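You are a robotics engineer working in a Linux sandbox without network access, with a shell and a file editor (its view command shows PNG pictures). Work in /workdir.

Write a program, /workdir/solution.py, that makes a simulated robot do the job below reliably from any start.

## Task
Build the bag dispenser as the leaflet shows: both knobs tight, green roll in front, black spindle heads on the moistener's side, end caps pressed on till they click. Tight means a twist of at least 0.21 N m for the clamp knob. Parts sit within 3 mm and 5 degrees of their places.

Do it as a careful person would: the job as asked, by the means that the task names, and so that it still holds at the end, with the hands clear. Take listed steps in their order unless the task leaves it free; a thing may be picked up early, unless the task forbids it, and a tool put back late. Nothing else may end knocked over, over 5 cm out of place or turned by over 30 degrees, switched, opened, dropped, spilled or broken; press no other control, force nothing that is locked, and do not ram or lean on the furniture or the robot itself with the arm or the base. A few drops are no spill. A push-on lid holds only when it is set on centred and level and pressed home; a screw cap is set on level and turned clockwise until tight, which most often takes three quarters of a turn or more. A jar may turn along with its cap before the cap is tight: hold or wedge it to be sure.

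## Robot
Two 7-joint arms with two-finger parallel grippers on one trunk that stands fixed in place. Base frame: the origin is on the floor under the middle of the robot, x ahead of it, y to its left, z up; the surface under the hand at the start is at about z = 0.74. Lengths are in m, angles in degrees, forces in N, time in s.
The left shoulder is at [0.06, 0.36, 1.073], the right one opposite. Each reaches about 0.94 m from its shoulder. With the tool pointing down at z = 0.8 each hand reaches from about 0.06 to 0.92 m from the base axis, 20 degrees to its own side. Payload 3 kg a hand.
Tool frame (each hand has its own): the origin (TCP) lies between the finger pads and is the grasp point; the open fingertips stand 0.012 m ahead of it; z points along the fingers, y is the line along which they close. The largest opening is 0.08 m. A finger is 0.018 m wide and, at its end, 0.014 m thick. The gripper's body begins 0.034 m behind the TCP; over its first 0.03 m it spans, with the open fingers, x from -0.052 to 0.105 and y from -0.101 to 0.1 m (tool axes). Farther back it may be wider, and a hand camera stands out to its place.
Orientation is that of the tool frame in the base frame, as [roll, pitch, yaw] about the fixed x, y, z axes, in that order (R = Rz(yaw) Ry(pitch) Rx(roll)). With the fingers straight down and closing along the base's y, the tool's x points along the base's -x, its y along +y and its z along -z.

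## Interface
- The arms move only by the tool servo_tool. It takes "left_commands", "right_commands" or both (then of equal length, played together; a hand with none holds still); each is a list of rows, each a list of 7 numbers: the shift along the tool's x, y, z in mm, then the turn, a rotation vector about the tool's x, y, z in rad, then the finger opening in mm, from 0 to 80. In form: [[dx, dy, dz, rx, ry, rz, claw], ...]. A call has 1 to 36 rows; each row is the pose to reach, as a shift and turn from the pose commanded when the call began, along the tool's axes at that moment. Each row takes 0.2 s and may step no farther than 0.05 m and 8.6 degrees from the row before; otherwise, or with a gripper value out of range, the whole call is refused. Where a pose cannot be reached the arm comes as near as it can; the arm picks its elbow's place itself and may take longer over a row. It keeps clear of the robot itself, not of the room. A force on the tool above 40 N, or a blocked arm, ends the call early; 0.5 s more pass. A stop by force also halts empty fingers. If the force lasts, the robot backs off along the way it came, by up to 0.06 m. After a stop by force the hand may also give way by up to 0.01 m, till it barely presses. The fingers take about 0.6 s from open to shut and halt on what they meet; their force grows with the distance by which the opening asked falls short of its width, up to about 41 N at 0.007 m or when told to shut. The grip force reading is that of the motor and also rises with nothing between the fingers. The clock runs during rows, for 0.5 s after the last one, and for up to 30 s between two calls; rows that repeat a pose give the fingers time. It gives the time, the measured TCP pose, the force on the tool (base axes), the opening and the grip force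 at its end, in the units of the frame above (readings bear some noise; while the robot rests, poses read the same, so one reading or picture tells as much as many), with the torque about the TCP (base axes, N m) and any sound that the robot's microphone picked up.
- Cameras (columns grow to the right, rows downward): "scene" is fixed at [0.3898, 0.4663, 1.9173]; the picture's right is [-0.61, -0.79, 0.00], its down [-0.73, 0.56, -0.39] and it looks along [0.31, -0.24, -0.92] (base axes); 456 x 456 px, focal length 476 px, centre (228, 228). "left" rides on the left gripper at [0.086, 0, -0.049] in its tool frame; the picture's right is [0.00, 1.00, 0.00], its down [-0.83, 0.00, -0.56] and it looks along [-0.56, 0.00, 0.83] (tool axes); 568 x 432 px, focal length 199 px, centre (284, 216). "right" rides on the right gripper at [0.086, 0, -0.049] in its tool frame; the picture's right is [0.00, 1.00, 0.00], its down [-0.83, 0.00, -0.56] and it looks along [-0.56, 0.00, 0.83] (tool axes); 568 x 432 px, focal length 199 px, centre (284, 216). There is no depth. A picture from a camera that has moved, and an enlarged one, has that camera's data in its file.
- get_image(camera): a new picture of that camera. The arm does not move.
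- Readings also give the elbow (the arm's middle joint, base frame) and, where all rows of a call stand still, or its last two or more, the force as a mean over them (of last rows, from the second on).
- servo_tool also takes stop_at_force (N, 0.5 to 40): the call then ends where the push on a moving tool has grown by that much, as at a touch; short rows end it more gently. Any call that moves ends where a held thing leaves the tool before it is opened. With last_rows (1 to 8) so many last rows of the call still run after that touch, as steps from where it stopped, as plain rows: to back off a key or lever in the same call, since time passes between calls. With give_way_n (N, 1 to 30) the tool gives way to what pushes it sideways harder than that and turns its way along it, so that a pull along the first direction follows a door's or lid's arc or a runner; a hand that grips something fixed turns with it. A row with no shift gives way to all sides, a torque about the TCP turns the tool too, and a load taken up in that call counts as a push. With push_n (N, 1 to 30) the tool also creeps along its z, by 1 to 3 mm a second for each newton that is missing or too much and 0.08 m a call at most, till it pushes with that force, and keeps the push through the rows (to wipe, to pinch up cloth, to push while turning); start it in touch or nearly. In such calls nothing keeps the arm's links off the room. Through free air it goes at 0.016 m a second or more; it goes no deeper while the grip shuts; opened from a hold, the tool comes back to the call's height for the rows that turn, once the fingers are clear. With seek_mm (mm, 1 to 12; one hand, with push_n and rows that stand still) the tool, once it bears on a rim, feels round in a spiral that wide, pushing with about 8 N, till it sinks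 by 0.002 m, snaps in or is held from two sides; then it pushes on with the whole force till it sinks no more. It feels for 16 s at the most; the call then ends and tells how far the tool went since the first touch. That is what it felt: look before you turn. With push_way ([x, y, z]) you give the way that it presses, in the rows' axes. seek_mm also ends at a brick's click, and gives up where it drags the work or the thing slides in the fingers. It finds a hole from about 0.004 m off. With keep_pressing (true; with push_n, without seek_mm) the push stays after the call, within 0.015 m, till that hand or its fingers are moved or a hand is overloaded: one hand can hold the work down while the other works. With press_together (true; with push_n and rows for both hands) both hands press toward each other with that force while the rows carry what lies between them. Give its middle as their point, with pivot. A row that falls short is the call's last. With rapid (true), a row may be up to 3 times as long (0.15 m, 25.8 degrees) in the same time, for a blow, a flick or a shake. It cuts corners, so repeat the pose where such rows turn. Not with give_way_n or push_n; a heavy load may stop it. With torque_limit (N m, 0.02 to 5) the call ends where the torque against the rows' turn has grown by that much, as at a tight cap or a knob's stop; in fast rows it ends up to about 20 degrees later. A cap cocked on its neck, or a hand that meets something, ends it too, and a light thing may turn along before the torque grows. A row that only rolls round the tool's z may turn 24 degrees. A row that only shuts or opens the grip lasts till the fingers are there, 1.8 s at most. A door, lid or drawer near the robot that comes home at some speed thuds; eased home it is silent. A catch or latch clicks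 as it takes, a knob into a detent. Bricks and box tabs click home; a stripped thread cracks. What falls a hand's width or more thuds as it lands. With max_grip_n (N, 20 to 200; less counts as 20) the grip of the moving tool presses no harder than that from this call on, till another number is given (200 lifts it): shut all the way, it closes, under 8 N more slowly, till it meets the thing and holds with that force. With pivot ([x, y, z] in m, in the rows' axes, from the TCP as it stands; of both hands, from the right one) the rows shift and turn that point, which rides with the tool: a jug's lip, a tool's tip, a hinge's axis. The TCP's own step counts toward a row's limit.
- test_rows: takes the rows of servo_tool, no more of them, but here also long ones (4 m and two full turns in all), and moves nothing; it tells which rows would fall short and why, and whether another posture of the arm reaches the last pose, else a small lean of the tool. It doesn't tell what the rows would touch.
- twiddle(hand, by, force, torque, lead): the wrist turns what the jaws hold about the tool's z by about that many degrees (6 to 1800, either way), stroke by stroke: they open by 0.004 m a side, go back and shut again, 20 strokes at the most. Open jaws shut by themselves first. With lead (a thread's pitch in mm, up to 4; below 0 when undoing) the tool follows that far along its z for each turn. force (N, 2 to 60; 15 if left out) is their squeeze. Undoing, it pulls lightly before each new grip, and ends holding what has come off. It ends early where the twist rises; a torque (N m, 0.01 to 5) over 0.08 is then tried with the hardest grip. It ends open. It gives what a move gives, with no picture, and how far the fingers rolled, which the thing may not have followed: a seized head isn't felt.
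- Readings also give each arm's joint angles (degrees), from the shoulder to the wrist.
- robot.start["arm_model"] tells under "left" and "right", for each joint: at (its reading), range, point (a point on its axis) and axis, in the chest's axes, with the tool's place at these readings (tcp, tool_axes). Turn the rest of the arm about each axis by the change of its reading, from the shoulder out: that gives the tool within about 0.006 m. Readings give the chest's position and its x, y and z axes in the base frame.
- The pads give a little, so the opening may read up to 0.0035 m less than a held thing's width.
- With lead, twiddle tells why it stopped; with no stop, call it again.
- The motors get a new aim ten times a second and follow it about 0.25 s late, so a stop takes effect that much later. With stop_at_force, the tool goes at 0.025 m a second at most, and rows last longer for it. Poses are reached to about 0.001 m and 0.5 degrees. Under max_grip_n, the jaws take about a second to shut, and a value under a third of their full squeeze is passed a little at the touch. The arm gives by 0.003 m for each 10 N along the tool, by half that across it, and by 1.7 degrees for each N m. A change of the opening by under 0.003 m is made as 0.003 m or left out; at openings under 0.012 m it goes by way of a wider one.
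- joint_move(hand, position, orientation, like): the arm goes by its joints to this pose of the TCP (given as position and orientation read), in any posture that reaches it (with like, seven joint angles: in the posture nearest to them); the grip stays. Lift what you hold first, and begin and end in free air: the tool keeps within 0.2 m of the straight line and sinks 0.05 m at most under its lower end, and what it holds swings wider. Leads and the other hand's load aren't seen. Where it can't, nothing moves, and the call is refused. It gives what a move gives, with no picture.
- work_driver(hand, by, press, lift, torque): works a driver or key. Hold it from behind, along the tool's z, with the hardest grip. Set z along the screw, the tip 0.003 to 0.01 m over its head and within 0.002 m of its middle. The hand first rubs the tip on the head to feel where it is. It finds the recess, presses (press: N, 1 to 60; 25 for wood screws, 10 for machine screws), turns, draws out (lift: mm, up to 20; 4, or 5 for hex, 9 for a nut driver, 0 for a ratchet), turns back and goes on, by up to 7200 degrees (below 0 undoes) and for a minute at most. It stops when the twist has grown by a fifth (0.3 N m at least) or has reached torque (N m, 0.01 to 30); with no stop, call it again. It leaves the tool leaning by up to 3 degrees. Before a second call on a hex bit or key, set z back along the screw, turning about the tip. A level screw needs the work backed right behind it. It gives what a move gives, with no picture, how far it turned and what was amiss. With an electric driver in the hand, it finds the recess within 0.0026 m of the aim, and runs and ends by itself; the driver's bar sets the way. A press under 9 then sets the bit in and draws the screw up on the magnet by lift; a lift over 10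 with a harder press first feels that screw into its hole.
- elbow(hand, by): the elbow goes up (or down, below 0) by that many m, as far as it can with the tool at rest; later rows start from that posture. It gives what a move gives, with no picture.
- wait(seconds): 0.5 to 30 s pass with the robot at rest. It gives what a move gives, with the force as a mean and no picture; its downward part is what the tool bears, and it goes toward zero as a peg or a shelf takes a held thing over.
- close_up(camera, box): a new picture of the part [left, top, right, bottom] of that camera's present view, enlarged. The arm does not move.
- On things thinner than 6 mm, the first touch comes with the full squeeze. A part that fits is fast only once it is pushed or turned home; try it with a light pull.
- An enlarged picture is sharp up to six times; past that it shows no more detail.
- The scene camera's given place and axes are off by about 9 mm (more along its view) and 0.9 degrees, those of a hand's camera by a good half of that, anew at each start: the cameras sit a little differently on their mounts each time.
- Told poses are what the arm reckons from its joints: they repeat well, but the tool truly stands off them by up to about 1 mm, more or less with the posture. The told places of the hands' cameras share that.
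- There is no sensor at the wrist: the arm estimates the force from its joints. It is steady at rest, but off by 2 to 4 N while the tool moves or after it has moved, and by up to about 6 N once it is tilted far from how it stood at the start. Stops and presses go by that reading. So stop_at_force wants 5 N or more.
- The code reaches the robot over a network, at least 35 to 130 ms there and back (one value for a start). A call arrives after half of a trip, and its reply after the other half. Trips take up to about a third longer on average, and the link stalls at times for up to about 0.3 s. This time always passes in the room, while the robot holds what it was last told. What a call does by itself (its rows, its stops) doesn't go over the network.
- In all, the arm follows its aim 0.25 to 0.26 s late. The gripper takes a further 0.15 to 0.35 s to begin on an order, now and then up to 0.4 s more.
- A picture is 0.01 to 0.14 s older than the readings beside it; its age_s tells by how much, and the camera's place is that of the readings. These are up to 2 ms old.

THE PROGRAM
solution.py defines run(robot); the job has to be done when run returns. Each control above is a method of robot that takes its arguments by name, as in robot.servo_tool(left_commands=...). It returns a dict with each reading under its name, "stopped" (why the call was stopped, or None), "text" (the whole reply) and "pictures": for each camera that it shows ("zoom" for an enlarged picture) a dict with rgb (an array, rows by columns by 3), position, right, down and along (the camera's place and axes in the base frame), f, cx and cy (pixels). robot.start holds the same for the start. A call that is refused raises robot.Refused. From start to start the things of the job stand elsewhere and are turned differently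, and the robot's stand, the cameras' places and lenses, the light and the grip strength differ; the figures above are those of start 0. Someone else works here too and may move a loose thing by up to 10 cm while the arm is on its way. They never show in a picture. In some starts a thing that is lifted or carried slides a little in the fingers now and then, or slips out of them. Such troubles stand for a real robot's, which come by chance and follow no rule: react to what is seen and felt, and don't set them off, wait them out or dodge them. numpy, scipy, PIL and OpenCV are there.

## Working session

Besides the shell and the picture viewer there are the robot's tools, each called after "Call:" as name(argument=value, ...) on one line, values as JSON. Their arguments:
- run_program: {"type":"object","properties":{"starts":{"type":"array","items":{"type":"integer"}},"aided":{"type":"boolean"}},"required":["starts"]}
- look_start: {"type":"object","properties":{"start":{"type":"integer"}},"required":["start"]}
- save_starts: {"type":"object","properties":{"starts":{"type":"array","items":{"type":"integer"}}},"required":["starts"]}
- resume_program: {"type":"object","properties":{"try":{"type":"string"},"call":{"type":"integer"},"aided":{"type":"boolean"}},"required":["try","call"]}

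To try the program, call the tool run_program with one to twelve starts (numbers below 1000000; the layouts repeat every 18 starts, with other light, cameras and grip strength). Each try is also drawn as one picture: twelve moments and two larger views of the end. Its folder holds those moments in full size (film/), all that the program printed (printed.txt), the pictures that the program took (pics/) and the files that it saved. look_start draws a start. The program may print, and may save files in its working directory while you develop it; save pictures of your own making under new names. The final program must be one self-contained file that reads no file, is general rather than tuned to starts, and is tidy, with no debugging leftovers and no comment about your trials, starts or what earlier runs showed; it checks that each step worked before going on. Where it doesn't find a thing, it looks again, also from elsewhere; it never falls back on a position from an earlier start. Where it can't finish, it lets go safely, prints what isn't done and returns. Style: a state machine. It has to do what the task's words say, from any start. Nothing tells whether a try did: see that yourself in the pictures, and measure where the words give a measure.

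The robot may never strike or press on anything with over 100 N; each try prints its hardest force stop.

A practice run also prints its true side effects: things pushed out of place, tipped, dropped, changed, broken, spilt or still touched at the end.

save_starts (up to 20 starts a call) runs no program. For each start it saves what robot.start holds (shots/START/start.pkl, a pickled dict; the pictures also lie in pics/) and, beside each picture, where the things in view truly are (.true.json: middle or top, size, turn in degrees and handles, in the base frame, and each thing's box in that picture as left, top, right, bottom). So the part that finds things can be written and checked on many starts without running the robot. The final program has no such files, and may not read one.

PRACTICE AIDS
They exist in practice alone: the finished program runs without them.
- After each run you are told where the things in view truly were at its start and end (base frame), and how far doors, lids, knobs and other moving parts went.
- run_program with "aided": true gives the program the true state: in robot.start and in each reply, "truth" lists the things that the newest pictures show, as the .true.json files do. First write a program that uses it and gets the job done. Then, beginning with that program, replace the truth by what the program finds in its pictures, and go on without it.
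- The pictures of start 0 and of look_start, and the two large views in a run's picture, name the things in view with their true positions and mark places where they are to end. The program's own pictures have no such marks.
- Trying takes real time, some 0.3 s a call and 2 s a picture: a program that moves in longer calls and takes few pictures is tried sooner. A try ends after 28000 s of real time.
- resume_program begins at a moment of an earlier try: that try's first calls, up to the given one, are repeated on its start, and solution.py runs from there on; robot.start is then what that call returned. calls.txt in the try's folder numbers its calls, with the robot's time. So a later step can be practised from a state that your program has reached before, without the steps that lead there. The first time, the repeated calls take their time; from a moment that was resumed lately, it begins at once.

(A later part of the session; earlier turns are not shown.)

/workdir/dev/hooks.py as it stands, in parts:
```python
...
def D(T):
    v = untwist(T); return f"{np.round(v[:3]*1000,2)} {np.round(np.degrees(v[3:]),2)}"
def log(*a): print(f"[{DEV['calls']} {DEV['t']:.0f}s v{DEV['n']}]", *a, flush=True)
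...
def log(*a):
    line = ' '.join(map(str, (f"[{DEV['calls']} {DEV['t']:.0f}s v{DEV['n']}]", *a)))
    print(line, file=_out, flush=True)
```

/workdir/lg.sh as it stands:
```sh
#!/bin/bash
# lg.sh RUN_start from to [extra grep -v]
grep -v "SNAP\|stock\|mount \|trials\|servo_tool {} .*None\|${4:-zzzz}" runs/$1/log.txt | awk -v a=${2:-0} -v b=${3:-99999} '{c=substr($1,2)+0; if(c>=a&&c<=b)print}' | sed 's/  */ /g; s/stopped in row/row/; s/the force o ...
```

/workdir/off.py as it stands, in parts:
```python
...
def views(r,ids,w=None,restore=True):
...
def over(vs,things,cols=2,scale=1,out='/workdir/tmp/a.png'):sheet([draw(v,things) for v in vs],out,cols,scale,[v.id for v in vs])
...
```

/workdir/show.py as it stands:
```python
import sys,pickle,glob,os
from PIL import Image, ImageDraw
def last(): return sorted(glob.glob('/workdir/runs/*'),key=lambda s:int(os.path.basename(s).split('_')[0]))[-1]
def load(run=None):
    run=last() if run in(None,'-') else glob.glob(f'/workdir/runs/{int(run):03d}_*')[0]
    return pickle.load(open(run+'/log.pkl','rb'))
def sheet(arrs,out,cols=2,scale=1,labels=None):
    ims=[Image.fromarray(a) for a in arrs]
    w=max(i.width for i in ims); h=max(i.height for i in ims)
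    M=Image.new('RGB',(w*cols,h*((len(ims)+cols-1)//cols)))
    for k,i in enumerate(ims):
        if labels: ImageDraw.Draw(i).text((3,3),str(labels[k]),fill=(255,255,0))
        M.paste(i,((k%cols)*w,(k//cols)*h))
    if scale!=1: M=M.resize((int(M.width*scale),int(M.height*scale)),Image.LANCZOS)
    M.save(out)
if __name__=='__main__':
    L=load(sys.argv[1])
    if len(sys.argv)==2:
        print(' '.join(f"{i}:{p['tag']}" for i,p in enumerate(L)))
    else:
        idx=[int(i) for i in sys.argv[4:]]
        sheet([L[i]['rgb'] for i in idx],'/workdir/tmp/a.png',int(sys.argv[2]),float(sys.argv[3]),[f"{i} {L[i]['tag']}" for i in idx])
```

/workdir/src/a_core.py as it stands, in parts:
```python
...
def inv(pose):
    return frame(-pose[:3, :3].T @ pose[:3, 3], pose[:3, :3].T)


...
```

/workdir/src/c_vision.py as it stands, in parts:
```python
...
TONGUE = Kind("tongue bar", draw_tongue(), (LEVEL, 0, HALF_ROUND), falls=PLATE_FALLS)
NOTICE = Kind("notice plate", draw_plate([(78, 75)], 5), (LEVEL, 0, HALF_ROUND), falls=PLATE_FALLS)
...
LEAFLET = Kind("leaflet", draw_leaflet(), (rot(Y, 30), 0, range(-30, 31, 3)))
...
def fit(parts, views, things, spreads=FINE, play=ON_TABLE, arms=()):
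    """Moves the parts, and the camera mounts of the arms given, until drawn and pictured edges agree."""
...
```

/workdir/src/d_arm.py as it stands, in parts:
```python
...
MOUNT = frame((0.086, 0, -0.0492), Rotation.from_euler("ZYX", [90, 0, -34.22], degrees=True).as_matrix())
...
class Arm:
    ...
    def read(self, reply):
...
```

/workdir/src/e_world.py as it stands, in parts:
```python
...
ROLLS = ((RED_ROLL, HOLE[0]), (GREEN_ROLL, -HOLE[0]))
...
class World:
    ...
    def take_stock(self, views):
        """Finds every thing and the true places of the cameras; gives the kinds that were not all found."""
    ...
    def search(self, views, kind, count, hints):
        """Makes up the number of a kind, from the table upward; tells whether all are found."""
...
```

View /workdir/runs/066_start150/film.png

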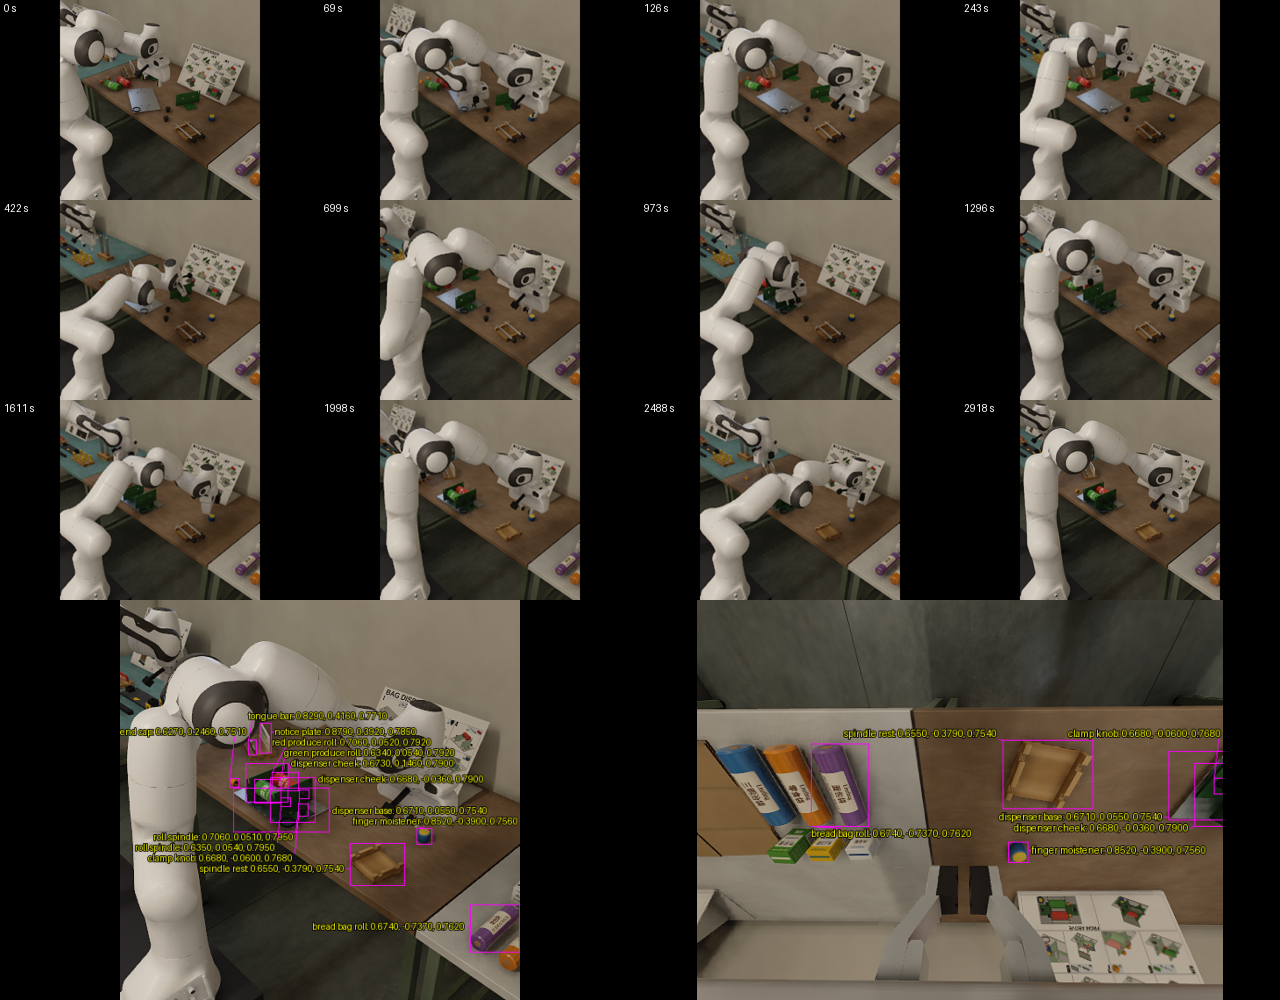

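```bash
cd /workdir && sed -n '1,40p;66,76p;105,112p;139,146p;176,183p;214,222p' runs/066_start150/log.txt | grep -v "SNAP" | sed 's/  */ /g' | cut -c1-200; cat off.py
```

```text
[0 0s v0] STATE SURVEY
[19 40s v8] stock base [697.4 53.4 754. ] [697.4 53.4 740. ] [ 0. 0. -120.8] 0.6
[19 40s v8] stock leaflet [1110.1 -148.7 875.2] [1030.9 -151.5 742. ] [ 0. 30. 2.] 0.35
[19 40s v8] stock cheek [ 866.8 -202.4 782.5] [ 878.3 -176.3 740. ] [ 0. 0. -113.9] 0.53
[19 40s v8] stock cheek [952.2 231.4 782.5] [950.8 259.8 740. ] [ 0. 0. -87.1] 0.55
[19 40s v8] stock red roll [724.8 292.7 765.8] [724.7 292.7 765.8] [ 0. 0. 90.5] 0.51
[19 40s v8] stock green roll [637.2 306. 765.8] [637.2 305.9 765.8] [ 0. 0. 102.2] 0.53
[19 40s v8] stock moistener [ 852.3 -390.5 755.5] [ 852.3 -390.6 740. ] [0. 0. 0.] 0.34
[19 40s v8] stock knob [ 644.4 -214.1 755.5] [ 644.4 -214.3 740. ] [0. 0. 0.] 0.42
[19 40s v8] stock knob [ 720.4 -153. 755.5] [ 720.4 -153.2 740. ] [ 0. 0. -0.] 0.39
[19 40s v8] stock end cap [687.7 436.5 751.5] [687.7 436.5 751.5] [ 0. 0. 12.8] 0.27
[19 40s v8] stock end cap [620.7 424.2 751.5] [620.7 424.2 751.5] [ 0. 0. -8.3] 0.34
[19 40s v8] stock plate block [854.5 403.4 750. ] [854.5 403.4 740. ] [ 0. 0. -115.2] 0.0
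[19 40s v8] stock notice plate [879.8 391.4 785.5] [879.8 391.4 748. ] [ 0. 0. -115.2] 0.0
[19 40s v8] stock tongue bar [829.1 415.3 771. ] [829.1 415.3 748. ] [ 0. 0. -115.2] 0.0
[19 40s v8] stock spindle rest [ 654.7 -378.8 754. ] [ 654.7 -378.8 740. ] [ 0. 0. 79.4] 0.0
[19 40s v8] stock spindle [ 623. -385.3 766. ] [ 611.4 -447. 766. ] [ 0. 0. 79.4] 0.0
[19 40s v8] stock spindle [ 681.9 -396.4 766. ] [ 670.4 -458.1 766. ] [ 0. 0. 79.4] 0.0
[19 40s v8] mount left [ 6.04 -8.5 6.1 ] [-0.21 -0.66 -0.28]
[19 40s v8] mount right [-1.16 -1.26 -2.24] [ 0.7 -0.48 -0.22]
[19 40s v8] STATE BASE
[19 40s v8] route 6 [] [697.4 53.4 740. ] [ 0. 0. -120.8]
[21 63s v9] measure left base 0.62 [ 2.01 0.93 -0. ] [ 0. 0. -0.41]
[24 69s v9] haul 2 (0, 1) left 0 0.0 [ -2.8 0.1 -12.6] 7.4 [679.8 -66.1 766.3] [180. 0. 69.]
[27 71s v10] measure left base 0.6 [ 2.48 -1.32 -0. ] [ 0. 0. -0.24]
[29 74s v11] measure left base 0.45 [-0.36 4.39 0. ] [ 0. 0. -0.38]
[32 82s v11] haul 4 (0, 1) left 0 0.0 [-3.5 4.5 -7.2] 7.4 [670.7 167.8 767. ] [-179.9 0. 89.2]
[35 85s v12] measure left base 0.45 [-1.17 2.26 -0. ] [ 0. 0. -0.45]
[35 85s v12] STATE BASE
[35 85s v12] STATE CHEEKS
[35 85s v12] take cheek right [ 878.3 -176.3 815. ] [169.8 11.8 154. ] [671.6 -9.5 823. ] [180. 12. 178.7]
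[38 95s v13] measure right cheek 0.04 [0. 0. 0.] [0. 0. 0.]
[38 95s v13] TROUBLE CHEEKS the cheek is not where it was thought to be
[38 95s v13] STATE RECOVER
[41 104s v13] STATE SURVEY
[71 194s v27] mount right [-1.16 -1.26 -2.24] [ 0.7 -0.48 -0.22]
[71 194s v27] STATE BASE
[71 194s v27] STATE CHEEKS
[71 194s v27] take cheek right [896.5 -86. 815. ] [158.1 23.4 147.1] [649.8 -7.4 823. ] [-180. 25. 179.7]
[74 206s v28] measure right cheek 0.67 [-0.28 0.35 0. ] [ 0. 0. -0.25]
[75 210s v28] right servo_tool {'stop_at_force': 15} [896.2 -86. 814.9] [158.3 23.4 147.2] F [-1.9 -0.2 1.1] M [-0.16 -0.06 -0.33] w 32.8 0.0 | None {}
[79 214s v28] TROUBLE CHEEKS the cheek is not where it was thought to be
[79 214s v28] STATE RECOVER
[116 323s v42] STATE BASE
[116 323s v42] STATE CHEEKS
[116 323s v42] take cheek right [895.2 -83.2 815. ] [158.1 23.4 148.8] [649.8 -7.3 823. ] [180. 25. 179.7]
[119 330s v43] measure right cheek 0.68 [-0.13 0.82 0. ] [ 0. 0. -0.18]
[120 334s v43] right servo_tool {'stop_at_force': 15} [895.9 -82.3 815.1] [158. 23.2 148.6] F [-2.6 -2.2 1.7] M [-0.01 -0.09 -0.16] w 33.1 0.1 | None {}
[124 339s v43] TROUBLE CHEEKS the cheek is not where it was thought to be
[151 414s v54] STATE BASE
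[151 414s v54] STATE CHEEKS
[151 414s v54] take cheek right [891.5 -81.1 815. ] [-158.1 -23.4 -25.6] [649.6 -7.4 823. ] [180. -25. -0.3]
[153 417s v55] measure right cheek 0.9 [ 0.17 -0.11 0. ] [ 0. 0. -0.07]
[154 421s v55] right servo_tool {'stop_at_force': 15} [891.6 -81.5 815.3] [-158.3 -23.5 -25.7] F [-3.4 -1.9 1.8] M [ 0.06 -0.14 -0.2 ] w 32.8 0.0 | None {}
[158 426s v55] TROUBLE CHEEKS the cheek is not where it was thought to be
[192 531s v69] STATE BASE
[192 531s v69] STATE CHEEKS
[192 531s v69] take cheek right [892.2 -81. 815. ] [-158.1 -23.4 -21.4] [649.9 -7.5 823. ] [180. -25. -0.3]
[194 535s v70] measure right cheek 0.9 [ 0.2 -0.45 0. ] [ 0. 0. -0.07]
[195 539s v70] right servo_tool {'stop_at_force': 15} [891.5 -80.5 814.8] [-157.9 -23.4 -21.2] F [-3.5 -0.6 3.4] M [-0.14 -0.26 -0.37] w 32.6 0.1 | None {}
[199 543s v70] TROUBLE CHEEKS the cheek is not where it was thought to be
[232 647s v84] STATE BASE
[232 647s v84] STATE CHEEKS
[232 647s v84] take cheek right [894.1 -80.9 815. ] [180. 40. 171.7] [649.9 -7.3 823. ] [-180. 40. 179.6]
[235 658s v85] measure right cheek 0.84 [-0.08 0.47 0. ] [ 0. 0. -0.12]
[236 662s v85] right servo_tool {'stop_at_force': 15} [894.2 -81.8 815. ] [179.9 40. 171.7] F [-2.7 -1.5 1. ] M [-0.09 -0.11 -0.09] w 33.1 0.1 | None {}
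[242 668s v86] measure right cheek held 0.87 [-0.07 0.61 0.75] [-0.44 0.07 -0.15]
[245 673s v88] sight base 0.75 [-0.23 -0.01 0.39] [-0.01 0.08 0.12] cheek 0.84 [-0.01 0.14 0.13] [ 0.2 -0.02 0.02]
[251 678s v90] sight base 0.82 [-0.28 0.16 0.38] [-0.03 -0.02 -0.07] cheek 0.85 [-0.01 -0.03 -0.04] [ 0.01 -0.02 0.01]
# offline helpers: exec the sources, load logged views
import glob,os,sys,pickle,json,types
exec(''.join(open(f).read() for f in sorted(glob.glob('/workdir/src/*.py'))))
exec(open('/workdir/dev/hooks.py').read())
from show import sheet
TOP=[c for c in list(globals().values()) if isinstance(c,type) and issubclass(c,World)][-1]
def rundir(r):
    if r in(None,'-'):return sorted(glob.glob('/workdir/runs/*'),key=lambda s:int(os.path.basename(s).split('_')[0]))[-1]
    r=str(r).split('.')
    return sorted(glob.glob(f'/workdir/runs/{int(r[0]):03d}_*'+(f'start{r[1]}' if r[1:] else '')))[0]
def fake(start=0):
    rb=types.SimpleNamespace(start=pickle.load(open(f'/workdir/shots/{start}/start.pkl','rb')));return TOP(rb)
def views(r,ids,w=None,restore=True):
    w=w or fake();out=[]
    for i in ids:
        d=pickle.load(open(f'{rundir(r)}/v/{i:03d}.pkl','rb'));a=getattr(w,d['name']);a.pose=d['tool'];a.opening=d['opening']
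        if restore:
            a.mount=d['mount'];a.table_tone=d['tone'];w.things=[Part(KINDS[n],p) for n,p,h in d['things']]
            for t,(n,p,h) in zip(w.things,d['things']):t.holder=h and getattr(w,h)
        v=View(a,dict(rgb=d['rgb'],f=d['f'],cx=d['c'][0]+.5,cy=d['c'][1]+.5));v.id=i;out.append(v)
    return w,out
def draw(v,things,r=10):
    im=v.rgb.copy()
    for t in things:
        p=apply(t.pose,t.shape.seen_from(apply(inv(t.pose),v.camera[:3,3]))[0]);px,_,ok=v.shows(p,things)
        for u in px[ok]:cv2.circle(im,(int(u[0]*16),int(u[1]*16)),r,(255,0,255),-1,cv2.LINE_AA,4)
    return im
def over(vs,things,cols=2,scale=1,out='/workdir/tmp/a.png'):sheet([draw(v,things) for v in vs],out,cols,scale,[v.id for v in vs])
def truth(s):
    T={}
    for c in ['scene','left','right']:
        for t in json.load(open(f'/workdir/shots/{s%18}/pics/000_{c}.true.json'))['things']:T[(t['name'],tuple(t['centre']))]=t
    return list(T.values())
if __name__=='__main__':
    # off.py RUN cols scale [raw] ids..  : logged views with the model as it stood when each was taken
    raw='raw' in sys.argv;ids=[int(a) for a in sys.argv[4:] if a!='raw'];ims=[]
    for i in ids:
        w,(v,)=views(sys.argv[1],[i]);ims.append(v.rgb if raw else draw(v,w.things))
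    sheet(ims,'/workdir/tmp/a.png',int(sys.argv[2]),float(sys.argv[3]),ids)
COL=dict(table=(90,60,40),grey=(220,220,220),black=(60,60,160),wood=(200,170,90),green=(0,200,0),blue=(0,200,255),red=(255,0,0),orange=(255,140,0))
def maskim(v):
    im=np.zeros_like(v.rgb)
    for k,c in COL.items():im[v.masks[k]]=c
    im[~v.past_hand]//=3
    return im
def true_world(s):
    w=fake(s%18);w.top=TableTop(.552,-.5,.65)
    for t in truth(s):
        n,c,y=t['name'],t['centre'],t['yaw'];F=flat(c[0],c[1],y)
        k={'dispenser base':(BASE,drawn(0,0,0)),'dispenser cheek':(CHEEK,drawn(-28.5,0,0)),'clamp knob':(KNOB,drawn(0,0,0)),'roll spindle':(SPINDLE,drawn(0,-63,26,90) if np.cos(np.radians(y))>0 else drawn(0,63,26,-90)),
           'red produce roll':(RED_ROLL,drawn(0,0,25.8,90)),'green produce roll':(GREEN_ROLL,drawn(0,0,25.8,90)),'finger moistener':(MOISTENER,drawn(0,0,0)),'end cap':(CAP,drawn(0,0,11.2,90)),
           'spindle rest':(REST,drawn(0,0,0)),'tongue bar':(FULL_BLOCK,drawn(0,28,0))}.get(n)
        if k:w.things.append(Part(k[0],F@k[1]))
    w.things.append(Part(LEAFLET,flat(.96,-.05,0)@LEAFLET.rests[0][0]))
    w.base=w.all_of(BASE)[0]
    if w.all_of(FULL_BLOCK):
        n=len(w.things);w.unpack(Part(REST,np.eye(4)),w.all_of(FULL_BLOCK)[0]);w.things=w.things[:-3]
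    return w
```

```bash
cd /workdir && W=220 ./lg.sh 066_start150 795 830; echo; W=220 ./lg.sh 066_start150 946 1012
```

```text
[795 1985s v247] STATE CAPS
[795 1985s v247] take end cap left [621.3 427.8 756.5] [180. 0. 89.6] [708.3 134.7 800.3] [180. 0. 88.8]
[798 1994s v248] measure left end cap 0.56 [-0.54 -1.69 0. ] [0. 0. -0.46]
[799 1998s v248] left servo_tool {'stop_at_force': 15} [619.8 428.8 756.6] [179.9 0.2 89.4] F [1.2 0.5 -0.3] M [-0.14 -0.04 -0.23] w 38.9 0.0 | None {'stops so far': '1, the hardest at 40 N'}
[805 2004s v249] measure left end cap held 0.62 [-1.58 -0.04 2.67] [-0. -1.58 0.06]
[809 2012s v251] sight base 0.68 [1.14 0.27 0.1 ] [0.01 -0.04 -0.35]
[811 2016s v251] right servo_tool {'stop_at_force': 6} [704.6 -40.9 798.3] [-180. -0.1 -91.2] F [-1.7 -2.8 1.8] M [0.07 -0.15 -0.23] w 0.0 33.2 | row 6 (right hand): touch
[811 2016s v251] TROUBLE CAPS the end cap sits awry in the fingers
[811 2016s v251] STATE RECOVER
[816 2026s v252] measure left end cap held 0.62 [-0.2 0. 0.09] [-0. -0.04 0.02]
[821 2033s v252] left servo_tool {'stop_at_force': 7} [627.1 425.4 755.9] [-179.9 -0.7 89.1] F [-0.6 0.6 -1.4] M [-0.11 -0.22 -0.25] w 21.8 43.1 | row 5 (left hand): touch
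[824 2036s v253] measure left end cap 0.55 [2.05 -0.86 0. ] [0. 0. -1.35]
[825 2042s v253] STATE SURVEY

[946 2304s v295] STATE BASE
[946 2304s v295] STATE CHEEKS
[946 2304s v295] STATE KNOBS
[946 2304s v295] STATE ROLLS
[946 2304s v295] STATE CAPS
[946 2304s v295] take end cap left [627.8 426. 756.5] [180. 12. 84.6] [709. 133.3 800.1] [180. 12.1 88.5]
[948 2319s v296] measure left end cap 0.61 [-0.07 -0.94 0. ] [0. 0. 0.56]
[949 2324s v296] left servo_tool {'stop_at_force': 15} [627. 426.5 756.2] [179.8 12.2 84.8] F [0. 0.9 -0.6] M [-0.2 -0.09 -0.36] w 38.5 0.1 | None {'stops so far': '1, the hardest at 40 N'}
[955 2330s v297] measure left end cap held 0.9 [-2.67 0.56 1.19] [-0.01 4.71 -0.05]
[959 2337s v299] sight base 0.73 [-0.04 0.19 0.05] [0.03 -0.05 -0.05]
[961 2341s v299] right servo_tool {'stop_at_force': 6} [705.1 -40.9 797.9] [-179.9 -0.4 -91.4] F [-2.6 -2.9 0.8] M [0.06 -0.25 -0.15] w 0.0 33.5 | row 7 (right hand): touch
[964 2347s v301] sight base 0.61 [-2.58 -1.35 2.01] [0. 0.12 -0.34] end cap 0.87 [-1.08 0.05 0.12] [0. -0.16 -0.06]
[970 2352s v303] sight base 0.68 [-0.17 -0.13 1.99] [-0.04 0.11 -0.04] end cap 0.85 [-0.03 -0.02 -0.02] [0. -0.01 -0.1 ]
[975 2360s v303] left servo_tool {'stop_at_force': 8} [708.6 132.3 800.2] [-179.7 16.3 88.2] F [0.2 4.7 -1.2] M [-0.08 -0.04 -0.36] w 21.8 43.2 | None {'stops so far': '1, the hardest at 40 N'}
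[975 2360s v303] cap [0.29 0.23 -0.41]
[979 2363s v305] sight base 0.79 [1.47 0.29 2.8 ] [-0.14 -0.58 0.19] end cap 0.88 [1.28 -0.36 0.46] [0. -0.39 0.54]
[979 2363s v305] left end cap [0.59 -0.48 0.66]
[983 2367s v307] sight base 0.80 [0.17 -0.12 2.08] [-0.15 0.06 -0.03]
[985 2371s v307] left servo_tool {'stop_at_force': 6} [708.9 150.9 800.6] [-179.6 0.2 88.3] F [0.1 0.7 -0.2] M [-0.18 -0.04 -0.21] w 0.0 33.4 | None {'stops so far': '1, the hardest at 40 N'}
[986 2372s v307] squeeze 8 [-0.8 4.2 1.1] [-1.2 -5. 2.2] [-94.97 36.51 58.91] [96.11 37.05 56.32]
[987 2373s v307] squeeze 14 [-1.1 10.1 1.9] [-2.1 -10.6 2.2] [-94.77 36.52 59.02] [96.19 37.55 55.92]
[988 2374s v307] squeeze 19 [0.3 13.2 0.3] [-2.8 -15.5 2.1] [-94.56 36.33 59.11] [96.17 38.25 56.62]
[989 2376s v307] squeeze 23 [0.2 16.5 0.6] [-3.8 -19.4 1.4] [-93.76 36.15 59.22] [96.08 37.85 56.82]
[995 2381s v309] sight base 0.81 [0.44 0.1 3.8 ] [-0.12 -0.46 0.02] end cap 0.86 [2.59 -0.61 1.99] [0. -0.32 0.46]
[995 2381s v309] cap True -0.6278613832861879
[995 2381s v309] take end cap left [686.2 441. 756.5] [-180. 0. 120.1] [636.5 136.5 803.5] [180. 0.5 88.2]
[998 2390s v310] measure left end cap 0.51 [0.07 -1.17 0. ] [0. 0. -0.6]
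[999 2395s v310] left servo_tool {'stop_at_force': 15} [684.9 440.2 755.6] [180. 0.1 119.5] F [0.4 0.4 0.1] M [-0.07 -0.08 -0.38] w 38.0 0.0 | None {'stops so far': '1, the hardest at 40 N'}
[1004 2400s v311] measure left end cap held 0.54 [-1.27 -0.27 2.14] [-0. -0.72 0.01]
[1008 2406s v313] sight base 0.61 [0.38 1.03 0.02] [0.05 -0. 0.26]
[1010 2411s v313] right servo_tool {'stop_at_force': 6} [632.5 -37.7 797.9] [-179.8 -0.1 -91.2] F [-2.9 -2.2 2.5] M [0.02 -0.37 -0.11] w 0.0 33.3 | row 6 (right hand): touch
[1010 2411s v313] TROUBLE CAPS the end cap sits awry in the fingers
[1010 2411s v313] STATE RECOVER
```

```bash
cd /workdir && python3 off.py 66.150 3 0.75 4 5 6 7 300 301 13 28 249 && W=200 ./lg.sh 066_start150 380 680 "measure\|STATE\|trials" | tail -62
```

```text
[408 1053s v130] wound [7.14 5.52 3.91 2.42 0.86 0.21 -0.5 ] [-0.02 -0.01 -0.01 -0.06 -0.05 -0.04 -0.04 -0.03 -0.03 -0.03 0.01 0.05 0.01 -0.03]
[413 1069s v132] sight base 0.60 [0.25 0.22 -0.13] [0.02 -0.25 -0.19] knob 0.58 [0.16 -0.11 -0.18] [-0.03 -0.04 0. ]
[413 1069s v132] wound [7.14 5.52 3.91 2.42 0.86 0.21 -0.5 -0.66] [-0.02 -0.01 -0.01 -0.06 -0.05 -0.04 -0.04 -0.03 -0.03 -0.03 0.01 0.05 0.01 -0.03 0.31]
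[418 1085s v134] sight base 0.60 [0.03 -0.07 -0.47] [0.02 -0.36 0.04] knob 0.61 [0.03 -0.03 -0.12] [0.02 -0.01 0. ]
[418 1085s v134] wound [7.14 5.52 3.91 2.42 0.86 0.21 -0.5 -0.66 -0.67] [-0.02 -0.01 -0.01 -0.06 -0.05 -0.04 -0.04 -0.03 -0.03 -0.03 0.01 0.05 0.01 -0.03 0.31 0.21]
[423 1101s v136] sight base 0.60 [-0.03 -0.18 -0.25] [0.06 -0.28 -0.01] knob 0.61 [0.04 -0.2 0.12] [-0.03 -0.06 0. ]
[423 1101s v136] wound [7.14 5.52 3.91 2.42 0.86 0.21 -0.5 -0.66 -0.67 -0.62] [-0.02 -0.01 -0.01 -0.06 -0.05 -0.04 -0.04 -0.03 -0.03 -0.03 0.01 0.05 0.01 -0.03 0.31 0.21 0.03]
[428 1117s v138] sight base 0.59 [-0.07 0.12 -0.37] [0. -0.34 0.03] knob 0.56 [0.07 0.17 0.09] [-0.03 -0.09 0. ]
[428 1117s v138] wound [7.14 5.52 3.91 2.42 0.86 0.21 -0.5 -0.66 -0.67 -0.62 -0.52] [-0.02 -0.01 -0.01 -0.06 -0.05 -0.04 -0.04 -0.03 -0.03 -0.03 0.01 0.05 0.01 -0.03 0.31 0.21 0.03 0.03]
[429 1120s v138] take knob left [644.3 -214.2 770. ] [180. 12. 135.] [673.2 169.8 788.9] [-179.9 12.3 103.6]
[433 1137s v139] left servo_tool {'stop_at_force': 15} [644.9 -213.9 769.9] [-180. 12. 134.7] F [0.3 0. -1.1] M [-0.13 -0.01 -0.2 ] w 46.1 0.0 | None {}
[443 1153s v142] sight base 0.66 [-2.47 -3.03 1.97] [-0. 0.05 0.11] knob 0.86 [-0.36 0.41 0.21] [-0.31 -0.19 -0. ]
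[449 1157s v144] sight base 0.54 [-0.34 -0.18 1.72] [-0.06 0.11 -0.05] knob 0.86 [0.04 -0.05 -0.02] [-0.02 -0.03 0. ]
[455 1162s v146] sight base 0.56 [0.03 -0.12 1.86] [-0.06 0.11 -0.02] knob 0.86 [0.01 -0.05 -0.01] [-0.06 0.02 0. ]
[460 1168s v146] left servo_tool {'stop_at_force': 8} [670.5 168.4 797.9] [179.6 12.1 103.2] F [-0.8 0.1 -0.2] M [0.09 0.05 -0.18] w 28.3 42.6 | row 6 (left hand): touch
[460 1168s v146] short [-0.22 0. 8.83]
[465 1173s v148] sight base 0.82 [1.21 0.44 3.74] [0.02 -0.59 0.18] knob 0.75 [1.14 0.31 0.55] [0.2 -0.14 0. ]
[465 1173s v148] left knob [0.17 0.26 0.08]
[468 1176s v150] sight base 0.84 [0.57 -0.15 2.06] [-0.01 0. -0.12]
[470 1181s v150] turned [-0.93 -0.14 -0.74] [0.09 -0.11 0.71]
[474 1185s v152] sight base 0.80 [-0.64 0.84 4.16] [0.04 -0.39 0.14] knob 0.78 [-0.45 0.65 0.92] [0.01 -0.05 -0. ]
[485 1232s v154] sight base 0.77 [-0.36 0.44 3.41] [-0.21 -0.13 0.04] knob 0.74 [-0.47 0.51 -1.06] [-0.06 0.02 -0. ]
[485 1232s v154] wound [6.6 5.78] [-0.04 0.01 0. ]
[496 1279s v156] sight base 0.74 [0.07 0.26 3.5 ] [-0.2 -0.11 -0.05] knob 0.76 [-0.03 0.39 -1.39] [-0.04 0.04 -0. ]
[496 1279s v156] wound [6.6 5.78 4.26] [-0.04 0.01 0. 0.09 -0.02 0. ]
[507 1326s v158] sight base 0.72 [-0. 0.06 3.33] [-0.2 -0.14 -0.06] knob 0.76 [-0.1 0.22 -1.82] [0.02 0.02 -0. ]
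[507 1326s v158] wound [6.6 5.78 4.26 2.68] [-0.04 0.01 0. 0.09 -0.02 0. -0.03 0.03 0.01]
[518 1372s v160] sight base 0.71 [-0.12 0.22 3.35] [-0.19 -0.15 -0.07] knob 0.75 [-0.05 0.34 -1.66] [0.07 -0.01 -0. ]
[518 1372s v160] wound [6.6 5.78 4.26 2.68 1.03] [-0.04 0.01 0. 0.09 -0.02 0. -0.03 0.03 0.01 -0.02 0.03 -0.03]
[523 1387s v162] sight base 0.73 [-0.02 0.19 3.37] [-0.23 -0.17 -0.03] knob 0.74 [0.08 0.24 -0.54] [0.03 0. 0. ]
[523 1387s v162] wound [6.6 5.78 4.26 2.68 1.03 0.5 ] [-0.04 0.01 0. 0.09 -0.02 0. -0.03 0.03 0.01 -0.02 0.03 -0.03 -0.02]
[528 1402s v164] sight base 0.72 [-0.14 0.34 3.53] [-0.16 -0.13 -0.15] knob 0.72 [-0.11 0.62 -0.32] [0.03 0. -0. ]
[528 1402s v164] wound [6.6 5.78 4.26 2.68 1.03 0.5 -0.07] [-0.04 0.01 0. 0.09 -0.02 0. -0.03 0.03 0.01 -0.02 0.03 -0.03 -0.02 -0.02]
[533 1418s v166] sight base 0.73 [0.11 0.08 3.48] [-0.16 -0.12 -0.06] knob 0.70 [0.22 0.16 -0.25] [0.02 -0.04 0. ]
[533 1418s v166] wound [6.6 5.78 4.26 2.68 1.03 0.5 -0.07 -0.28] [-0.04 0.01 0. 0.09 -0.02 0. -0.03 0.03 0.01 -0.02 0.03 -0.03 -0.02 -0.02 0.28]
[536 1434s v166] TROUBLE KNOBS a knob cannot be turned
[559 1494s v176] sight base 0.80 [-1.53 -1.08 2.57] [0.02 -0.13 -0.28]
[561 1500s v176] turned [-0.89 -0.57 0.23] [-0.01 -0.07 0.9 ]
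[565 1504s v178] sight base 0.84 [-0.24 0.81 4.12] [-0.02 -0.39 0.11] knob 0.77 [0.04 0.76 0.15] [-0.01 -0.09 -0. ]
[570 1519s v180] sight base 0.72 [-0.61 0.3 3.46] [-0.17 -0.21 -0.14] knob 0.73 [-0.8 0.43 0.45] [-0.04 -0.04 -0. ]
[570 1519s v180] wound [-1.16 -0.4 ] [0.24]
[575 1535s v182] sight base 0.73 [0.01 0.04 3.61] [-0.15 -0.14 -0.09] knob 0.71 [0.04 0.25 0.37] [-0.06 -0.02 -0. ]
[575 1535s v182] wound [-1.16 -0.4 -0.32] [0.24 0.17]
[578 1550s v182] TROUBLE KNOBS a knob cannot be turned
[604 1620s v193] examine moistener 0.71 [852.4 -389.6 741. ] [0.4 -0.1 0. ]
[611 1649s v196] examine spindle 0.41 [670.6 -457.7 766.5] [-0. 0.3 79.3]
[614 1651s v198] sight base 0.80 [-1.69 -0.98 2.72] [0.06 -0.15 -0.2 ]
[616 1658s v198] turned [-1.44 -0.09 0.05] [-0.08 0.06 0.95]
[620 1662s v200] sight base 0.79 [-0.25 0.43 4.08] [-0.03 -0.29 -0.09] knob 0.70 [-0.22 1.15 0.33] [-0. -0.04 -0. ]
[623 1670s v200] TROUBLE KNOBS a knob cannot be turned
[652 1758s v211] examine spindle 0.42 [670.8 -458. 766. ] [-0. 0. 79.5]
[655 1760s v213] sight base 0.86 [-1.67 -0.83 2.41] [0.16 -0.18 0. ]
[657 1766s v213] turned [-1.26 -0.44 0.31] [0.01 0.12 1.16]
[661 1770s v215] sight base 0.82 [0.15 0.49 4.08] [-0.02 -0.39 -0.17] knob 0.76 [0.04 0.69 1.43] [-0.05 -0.04 -0. ]
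[666 1785s v217] sight base 0.72 [-0.61 0.11 3.66] [-0.21 -0.21 -0.17] knob 0.68 [-0.58 0.28 0.47] [-0.11 -0.03 -0. ]
[666 1785s v217] wound [-0.89 -0.35] [0.22]
[671 1802s v219] sight base 0.72 [-0.21 0.31 3.4 ] [-0.16 -0.14 -0.06] knob 0.71 [-0.21 0.41 -0.09] [-0.08 0.04 -0. ]
[671 1802s v219] wound [-0.89 -0.35 -0.32] [0.22 0.32]
[676 1816s v221] sight base 0.71 [0. 0.56 3.57] [-0.12 -0.16 -0.16] knob 0.68 [0.18 0.76 0.02] [-0.09 0.01 -0. ]
[676 1816s v221] wound [-0.89 -0.35 -0.32 -0.43] [0.22 0.32 0.21]
[677 1820s v221] take red roll left [724.2 312.7 770.8] [-180. 12. 90.7] [707.5 76. 805.4] [180. 12.2 88.2]
[680 1826s v222] left servo_tool {'stop_at_force': 15} [724.7 313.4 771.3] [179.9 11.8 91.2] F [-0.1 -0.4 -0.8] M [-0.02 -0.14 -0.18] w 65.9 0.2 | None {'stops so far': '1, the hardest at 40 N'}
```

View /workdir/tmp/a.png

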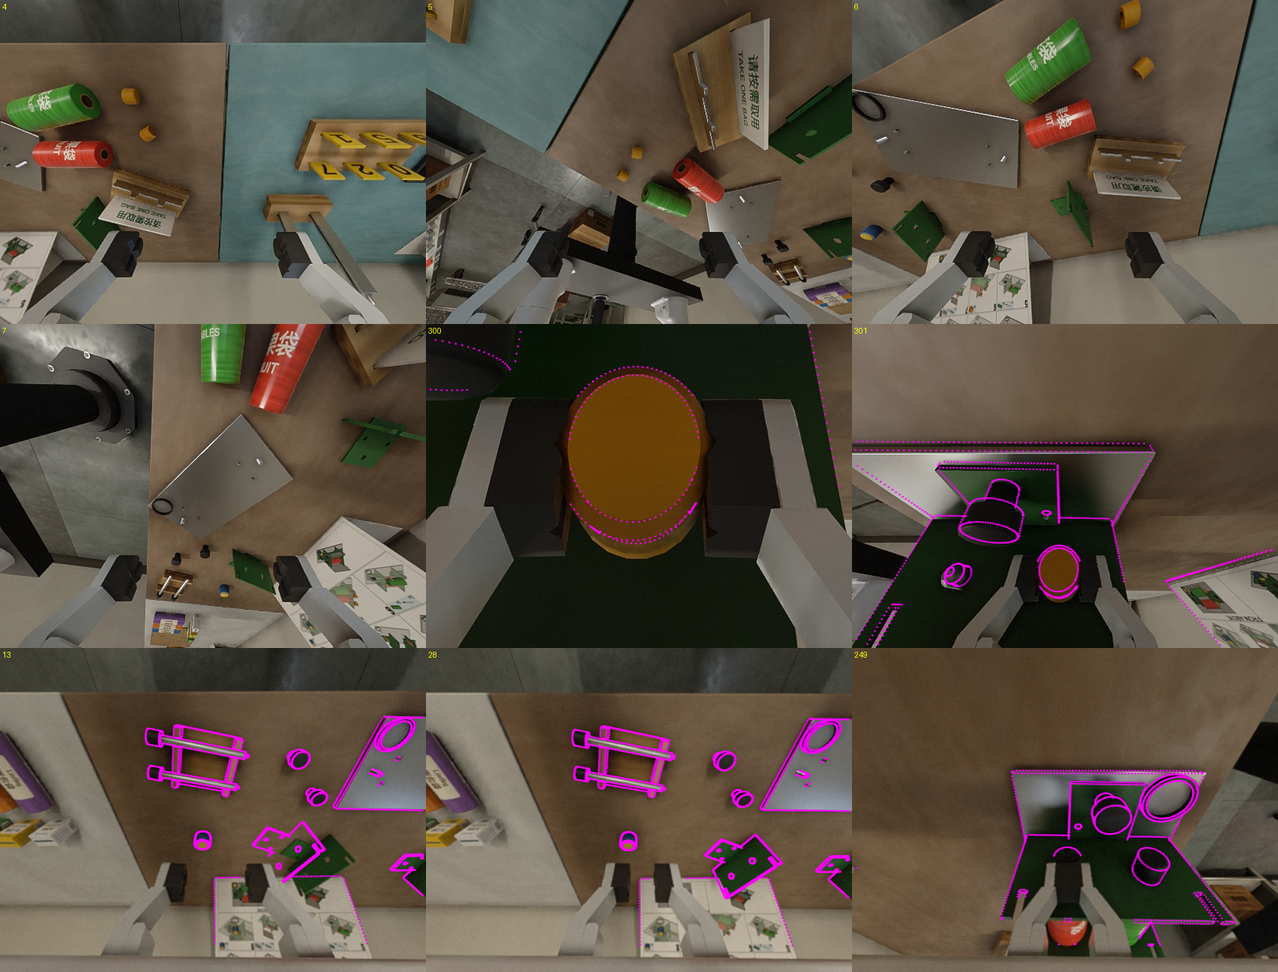

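```bash
cd /workdir && cat dev/hooks.py | head -70; cat > zb.py <<'EOF'
import glob,re,sys,numpy as np
for d in sorted(glob.glob('runs/0[56][0-9]_start*')):
    if int(d[5:8])<59: continue
    L=open(d+'/log.txt').read().splitlines()
    m=[re.sub(r'\s+',' ',l.split('] ',1)[1]) for l in L if ' mount ' in l][:2]
    zs=[];cur=[]
    for i,l in enumerate(L):
        if 'wound' in l:
            g=re.search(r'sight base \S+ \[([^\]]*)\]',L[i-1]); cur.append(float(g[1].split()[2]))
        if ('take knob' in l or 'STATE ROLLS' in l) and cur: zs.append(round(float(np.median(cur)),1));cur=[]
    print(d[5:],zs,'|',*[x[6:].split('] [')[0]+']' for x in m])
EOF
python3 zb.py
```

```text
# ================= DEV HOOKS =================
import pickle, os, time as _time
np.set_printoptions(suppress=True, precision=2, linewidth=200)
DEV = dict(world=None, n=0, calls=0, t=0)
KINDS = {k.name: k for k in list(globals().values()) if isinstance(k, Kind) and k not in (FULL_BLOCK, FULL_REST)}
def P(T):
    return f"{np.round(T[:3,3]*1000,1)} {np.round(Rotation.from_matrix(T[:3,:3]).as_euler('xyz',degrees=True),1)}"
def D(T):
    v = untwist(T); return f"{np.round(v[:3]*1000,2)} {np.round(np.degrees(v[3:]),2)}"
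def log(*a): print(f"[{DEV['calls']} {DEV['t']:.0f}s v{DEV['n']}]", *a, flush=True)
_look = Arm.look
def look(self, *a, **k):
    v = _look(self, *a, **k); DEV['calls'] += 1
    os.makedirs('v', exist_ok=True); w = DEV['world']
    pickle.dump(dict(rgb=v.rgb, f=v.focal, c=v.centre, tool=v.tool, name=self.name, opening=self.opening, mount=self.mount, tone=self.table_tone,
                     things=[(t.kind.name, t.pose, t.holder and t.holder.name) for t in w.things] if w else []), open(f"v/{DEV['n']:03d}.pkl", 'wb'))
    v.id = DEV['n']; DEV['n'] += 1
    return v
Arm.look = look
_call = Arm.call
def call(self, control, **k):
    r = _call(self, control, **k); DEV['calls'] += 1; DEV['t'] = r['time_s']
    opts = {a: b for a, b in k.items() if 'commands' not in a}
    if r['stopped'] or r.get('heard') or opts or DEV.get('verbose'):
        log('   ', self.name, control, opts, P(self.pose), 'F', self.force, 'M', self.torque, 'w', round(self.opening*1000,1), r[self.name+'_finger_force'], '|', r['stopped'], {a: b for a, b in r.items() if a not in DEV['keys'] and 'joints allow' not in a and 'stopped in' not in a and 'mean force' not in a})
    return r
Arm.call = call
_winit = World.__init__
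def winit(self, robot):
    _winit(self, robot); DEV['world'] = self; DEV['keys'] = set(robot.start) | {'truth'}
World.__init__ = winit
def report(w):
    for t in w.things: log('    stock', t.kind.name, np.round(t.middle*1000,1), P(t.pose), round(t.support,2))
    for a in w.arms: log('    mount', a.name, D(inv(MOUNT) @ a.mount))
def snap(w, tag):
    """state for resume_program, keyed by the number of calls made so far"""
    idx = {id(t): k for k, t in enumerate(w.things)}
    st = dict(top=tuple(w.top), things=[(t.kind.name, t.kind is FULL_BLOCK, t.pose, t.holder and t.holder.name, [idx[id(r)] for r in t.riders]) for t in w.things],
              arms=[(a.mount, a.table_tone, a.claw, a.width, a.pose, a.opening) for a in w.arms], calls=DEV['calls'], extra=dict(fast=[k for k, t in enumerate(w.things) if t.fast], home=w.block_home))
    os.makedirs('s', exist_ok=True); pickle.dump(st, open(f"s/{DEV['calls']}.pkl", 'wb')); log('SNAP', tag)
def restore(w, path):
    st = pickle.load(open(path, 'rb')); w.top = TableTop(*st.get('top', (0.552,-.5,.65))); DEV['calls'] = st['calls']
    w.things = [Part(BLOCK if n == 'plate block' else KINDS[n], p) for n, full, p, h, r in st['things']]
    for t, (n, full, p, h, r) in zip(w.things, st['things']):
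        t.riders = [w.things[k] for k in r]
        if h: t.holder = getattr(w, h); t.holder.load = t
    for a, v in zip(w.arms, st['arms']): a.mount, a.table_tone, a.claw, a.width, a.pose, a.opening = v
    w.base = w.all_of(BASE)[0]
    w.block = w.all_of(BLOCK)[0]
    w.block_home = st['extra']['home']
    for k in st['extra']['fast']: w.things[k].fast = True
_ainit = Arm.__init__
def ainit(self, robot, name):
    if name + '_position' not in robot.start:
        robot.start.update({h + k: v for h in HANDS for k, v in (('_position', [0,0,0]), ('_orientation', [0,0,0]), ('_gripper_width', 0.0), ('_contact_force', [0,0,0]), ('_torque', [0,0,0]), ('_joint angles', [0]*7))})
    _ainit(self, robot, name)
Arm.__init__ = ainit
_measure = World.measure
def measure(self, arm, part, *a, **k):
    b = part.pose; ok = _measure(self, arm, part, *a, **k)
    log('   measure', arm.name, part.kind.name, 'held' if part.holder else '', round(part.support, 2), D(inv(b) @ part.pose))
    return ok
World.measure = measure
import builtins
_out = open('log.txt', 'w') if __name__ != '__main__' and 'TOP' not in globals() and not os.path.exists('/workdir/tmp/offline.%d' % os.getpid()) and os.getcwd() != '/workdir' else None
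def log(*a):
    line = ' '.join(map(str, (f"[{DEV['calls']} {DEV['t']:.0f}s v{DEV['n']}]", *a)))
    print(line, file=_out, flush=True)
059_start116 [-0.2, -0.3] |  left [ -2.43 -7.71 -11.35]  right [-0.55 1.19 3.46]
059_start117 [0.3, 0.5] |  left [ 1.98 3.3 11.69]  right [-1.56 -2.55 3.83]
059_start118 [0.2, 0.3] |  left [2.07 4.59 5.98]  right [ 1.88 -1.42 -3.31]
059_start119 [0.1, 0.5] |  left [ 5.27 1.12 -8.11]  right [-2.13 2.83 -5.52]
059_start120 [0.3, -0.0] |  left [ 0.86 -0.07 12.12]  right [1.8 3.54 4.53]
059_start121 [0.1, 0.5] |  left [-8.97 0.39 7.06]  right [-0.36 -1.31 -0.13]
060_start109 [0.0, -0.1] |  left [ -1.39 4.24 -10.97]  right [ 8.22 -3.89 -2.61]
060_start110 [0.2, -0.2] |  left [10.14 5.13 -3.29]  right [ 0.1 -0.8 4.86]
060_start122 [0.3, 0.1] |  left [ 7.12 -3.11 -3.31]  right [ 5.78 -3.36 -11.98]
060_start123 [0.0, 0.0] |  left [-1.77 1.2 -0.38]  right [ 1.54 4.44 -1.6 ]
060_start124 [0.3, 0.4] |  left [-2.32 6.81 -7.19]  right [1.94 6.49 1.03]
060_start125 [-0.2, 0.2] |  left [-1.85 1.48 10.25]  right [-4.61 -1.4 10.51]
061_start126 [0.5, 0.6] |  left [-2.24 2.73 5.9 ]  right [ 0.91 1.64 10.68]
061_start127 [-0.0, 0.5] |  left [ 0.82 -0.99 -4.41]  right [-3.95 -2.24 2.77]
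061_start128 [0.7, 0.2] |  left [-2.83 -3.5 11.21]  right [ 2.98 -2.83 13.52]
061_start129 [-0.1, -0.1] |  left [-1.06 0.42 -2.67]  right [-0.24 -0.53 5.21]
061_start130 [0.3, 0.2] |  left [-2.38 3.81 -0.68]  right [ 1.73 -0.66 -4.98]
061_start131 [0.2, -0.0] |  left [-0.52 2.5 0.73]  right [-3.89 0.34 5.77]
062_start132 [0.3, 0.3] |  left [-3.01 0.69 6.19]  right [0.89 3.65 2. ]
062_start133 [] |  left [-1.49 1.88 -2.05]  right [ 2.96 1.42 -7.72]
062_start134 [0.1, 1.2] |  left [ 1.77 -0.56 9.62]  right [-2.29 2.34 -8.53]
062_start135 [0.2, 0.6] |  left [ -1.8 3.64 -12.56]  right [ 1.01 -3.85 -4.52]
063_start136 [0.1, -0.1] |  left [-0.85 2.15 6.8 ]  right [-0.36 2.93 -6.56]
063_start137 [0.3, 0.3] |  left [-2.61 0.42 8.4 ]  right [ 3.54 2.52 -5.98]
063_start138 [0.1, -0.3] |  left [-1.64 -0.51 6.27]  right [ 1.07 -2.68 -5.63]
063_start139 [0.7, 0.3] |  left [ 0. 6.28 -1.51]  right [ 2.1 0.24 -0.15]
063_start140 [0.2, 0.1] |  left [-3.23 -1.55 -2.57]  right [-6.41 3.95 -6.01]
063_start141 [-0.1, 0.1] |  left [-3.76 0.16 5.83]  right [ 0.6 -4.22 -4.96]
064_start129 [-0.1] |  left [-0.83 -0.01 -2.6 ]  right [-0.34 -0.65 5.39]
064_start132 [0.2] |  left [-3.03 0.45 6.2 ]  right [0.95 3.6 2.13]
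064_start137 [0.2] |  left [-2.06 1.2 8.5 ]  right [ 3.83 2.73 -6.09]
065_start142 [0.1, 0.1] |  left [-0.17 2.48 -4.17]  right [ 1.86 -3.04 -2.22]
065_start143 [-0.1, 0.0] |  left [-5.98 1.13 5.39]  right [-2.82 0.05 -8.56]
065_start144 [0.3, 0.4] |  left [-2.84 3.02 -7.25]  right [5.26 4.38 4.88]
065_start145 [0.2, 0.0] |  left [-3.41 -2.94 2.82]  right [ 1.41 -1.66 -1.01]
065_start146 [0.1, 0.1] |  left [ 4.6 -3.2 1.26]  right [ 1.36 -5.98 9.54]
065_start147 [-0.0, 0.0] |  left [ 3.78 4.6 -1.66]  right [ 1.18 -0.06 -6.8 ]
066_start148 [0.3, 0.5] |  left [4.09 7.71 0.81]  right [-2.95 2.33 2.89]
066_start149 [0.0, 0.2] |  left [-2.82 0.58 -6.73]  right [-1.02 -2.18 5.77]
066_start150 [-0.3, 3.5] |  left [ 6.04 -8.5 6.1 ]  right [-1.16 -1.26 -2.24]
066_start151 [0.1, 0.4] |  left [ 0.28 -2.72 11.8 ]  right [-4.62 2.31 1.55]
066_start152 [-0.3, -0.2] |  left [ 0.31 -0.01 2.78]  right [-0.63 0.62 8.19]
066_start153 [-0.0, -0.1] |  left [ 0.32 -0.51 0.58]  right [ 1.37 -1.48 4.04]
```

```bash
cd /workdir && cat > c1.py <<'EOF'
from off import *
import off
off.log=lambda *a:None
r=sys.argv[1]
w,vs=views(r,range(8),restore=False)
w.take_stock(vs)
show=lambda t:print(t,*[a.name+' '+D(inv(MOUNT)@a.mount) for a in w.arms],np.round([p.support for p in parts],2))
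w.things=[t for t in w.things]
parts=[t for t in w.things if t.kind not in (LEAFLET,NOTICE,TONGUE)]
show('stock')
for sp in [(3,2,1.5,1.5),(3,2,1.5,1.5),(6,5,4,3,2,1.5,1.5),(6,5,4,3,2,1.5,1.5),(2,1.5,1,1)]:
    fit(parts,vs,w.things,sp,arms=w.arms);show(sp)
over(vs[4:],w.things,2,1.1)
EOF
python3 c1.py 66.150
```

```text
stock left [ 6.04 -8.5   6.1 ] [-0.21 -0.66 -0.28] right [-1.16 -1.26 -2.24] [ 0.7  -0.48 -0.22] [0.6  0.53 0.55 0.51 0.53 0.34 0.42 0.39 0.27 0.34 0.   0.   0.   0.  ]
(3, 2, 1.5, 1.5) left [ 3.74 -6.8   9.17] [ 0.5  -0.26 -0.18] right [-1.32 -1.09 -2.14] [ 0.71 -0.46 -0.22] [0.7  0.62 0.7  0.74 0.81 0.57 0.64 0.69 0.41 0.43 0.81 0.54 0.49 0.45]
(3, 2, 1.5, 1.5) left [ 3.39 -6.52  9.54] [ 0.59 -0.2  -0.14] right [-1.32 -1.07 -2.13] [ 0.71 -0.45 -0.22] [0.69 0.63 0.72 0.75 0.81 0.67 0.67 0.74 0.4  0.42 0.83 0.57 0.49 0.48]
(6, 5, 4, 3, 2, 1.5, 1.5) left [ 3.39 -6.5   9.53] [ 0.6  -0.2  -0.14] right [-1.33 -1.07 -2.13] [ 0.71 -0.45 -0.22] [0.69 0.63 0.72 0.75 0.81 0.67 0.67 0.74 0.4  0.43 0.83 0.57 0.49 0.48]
(6, 5, 4, 3, 2, 1.5, 1.5) left [ 3.41 -6.51  9.54] [ 0.59 -0.2  -0.14] right [-1.33 -1.08 -2.13] [ 0.71 -0.45 -0.22] [0.69 0.63 0.72 0.75 0.81 0.67 0.67 0.74 0.4  0.45 0.83 0.57 0.49 0.48]
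(2, 1.5, 1, 1) left [ 3.44 -6.48  9.54] [ 0.6  -0.2  -0.14] right [-1.33 -1.05 -2.16] [ 0.72 -0.46 -0.22] [0.67 0.62 0.71 0.73 0.73 0.66 0.67 0.73 0.38 0.39 0.81 0.56 0.46 0.44]
```

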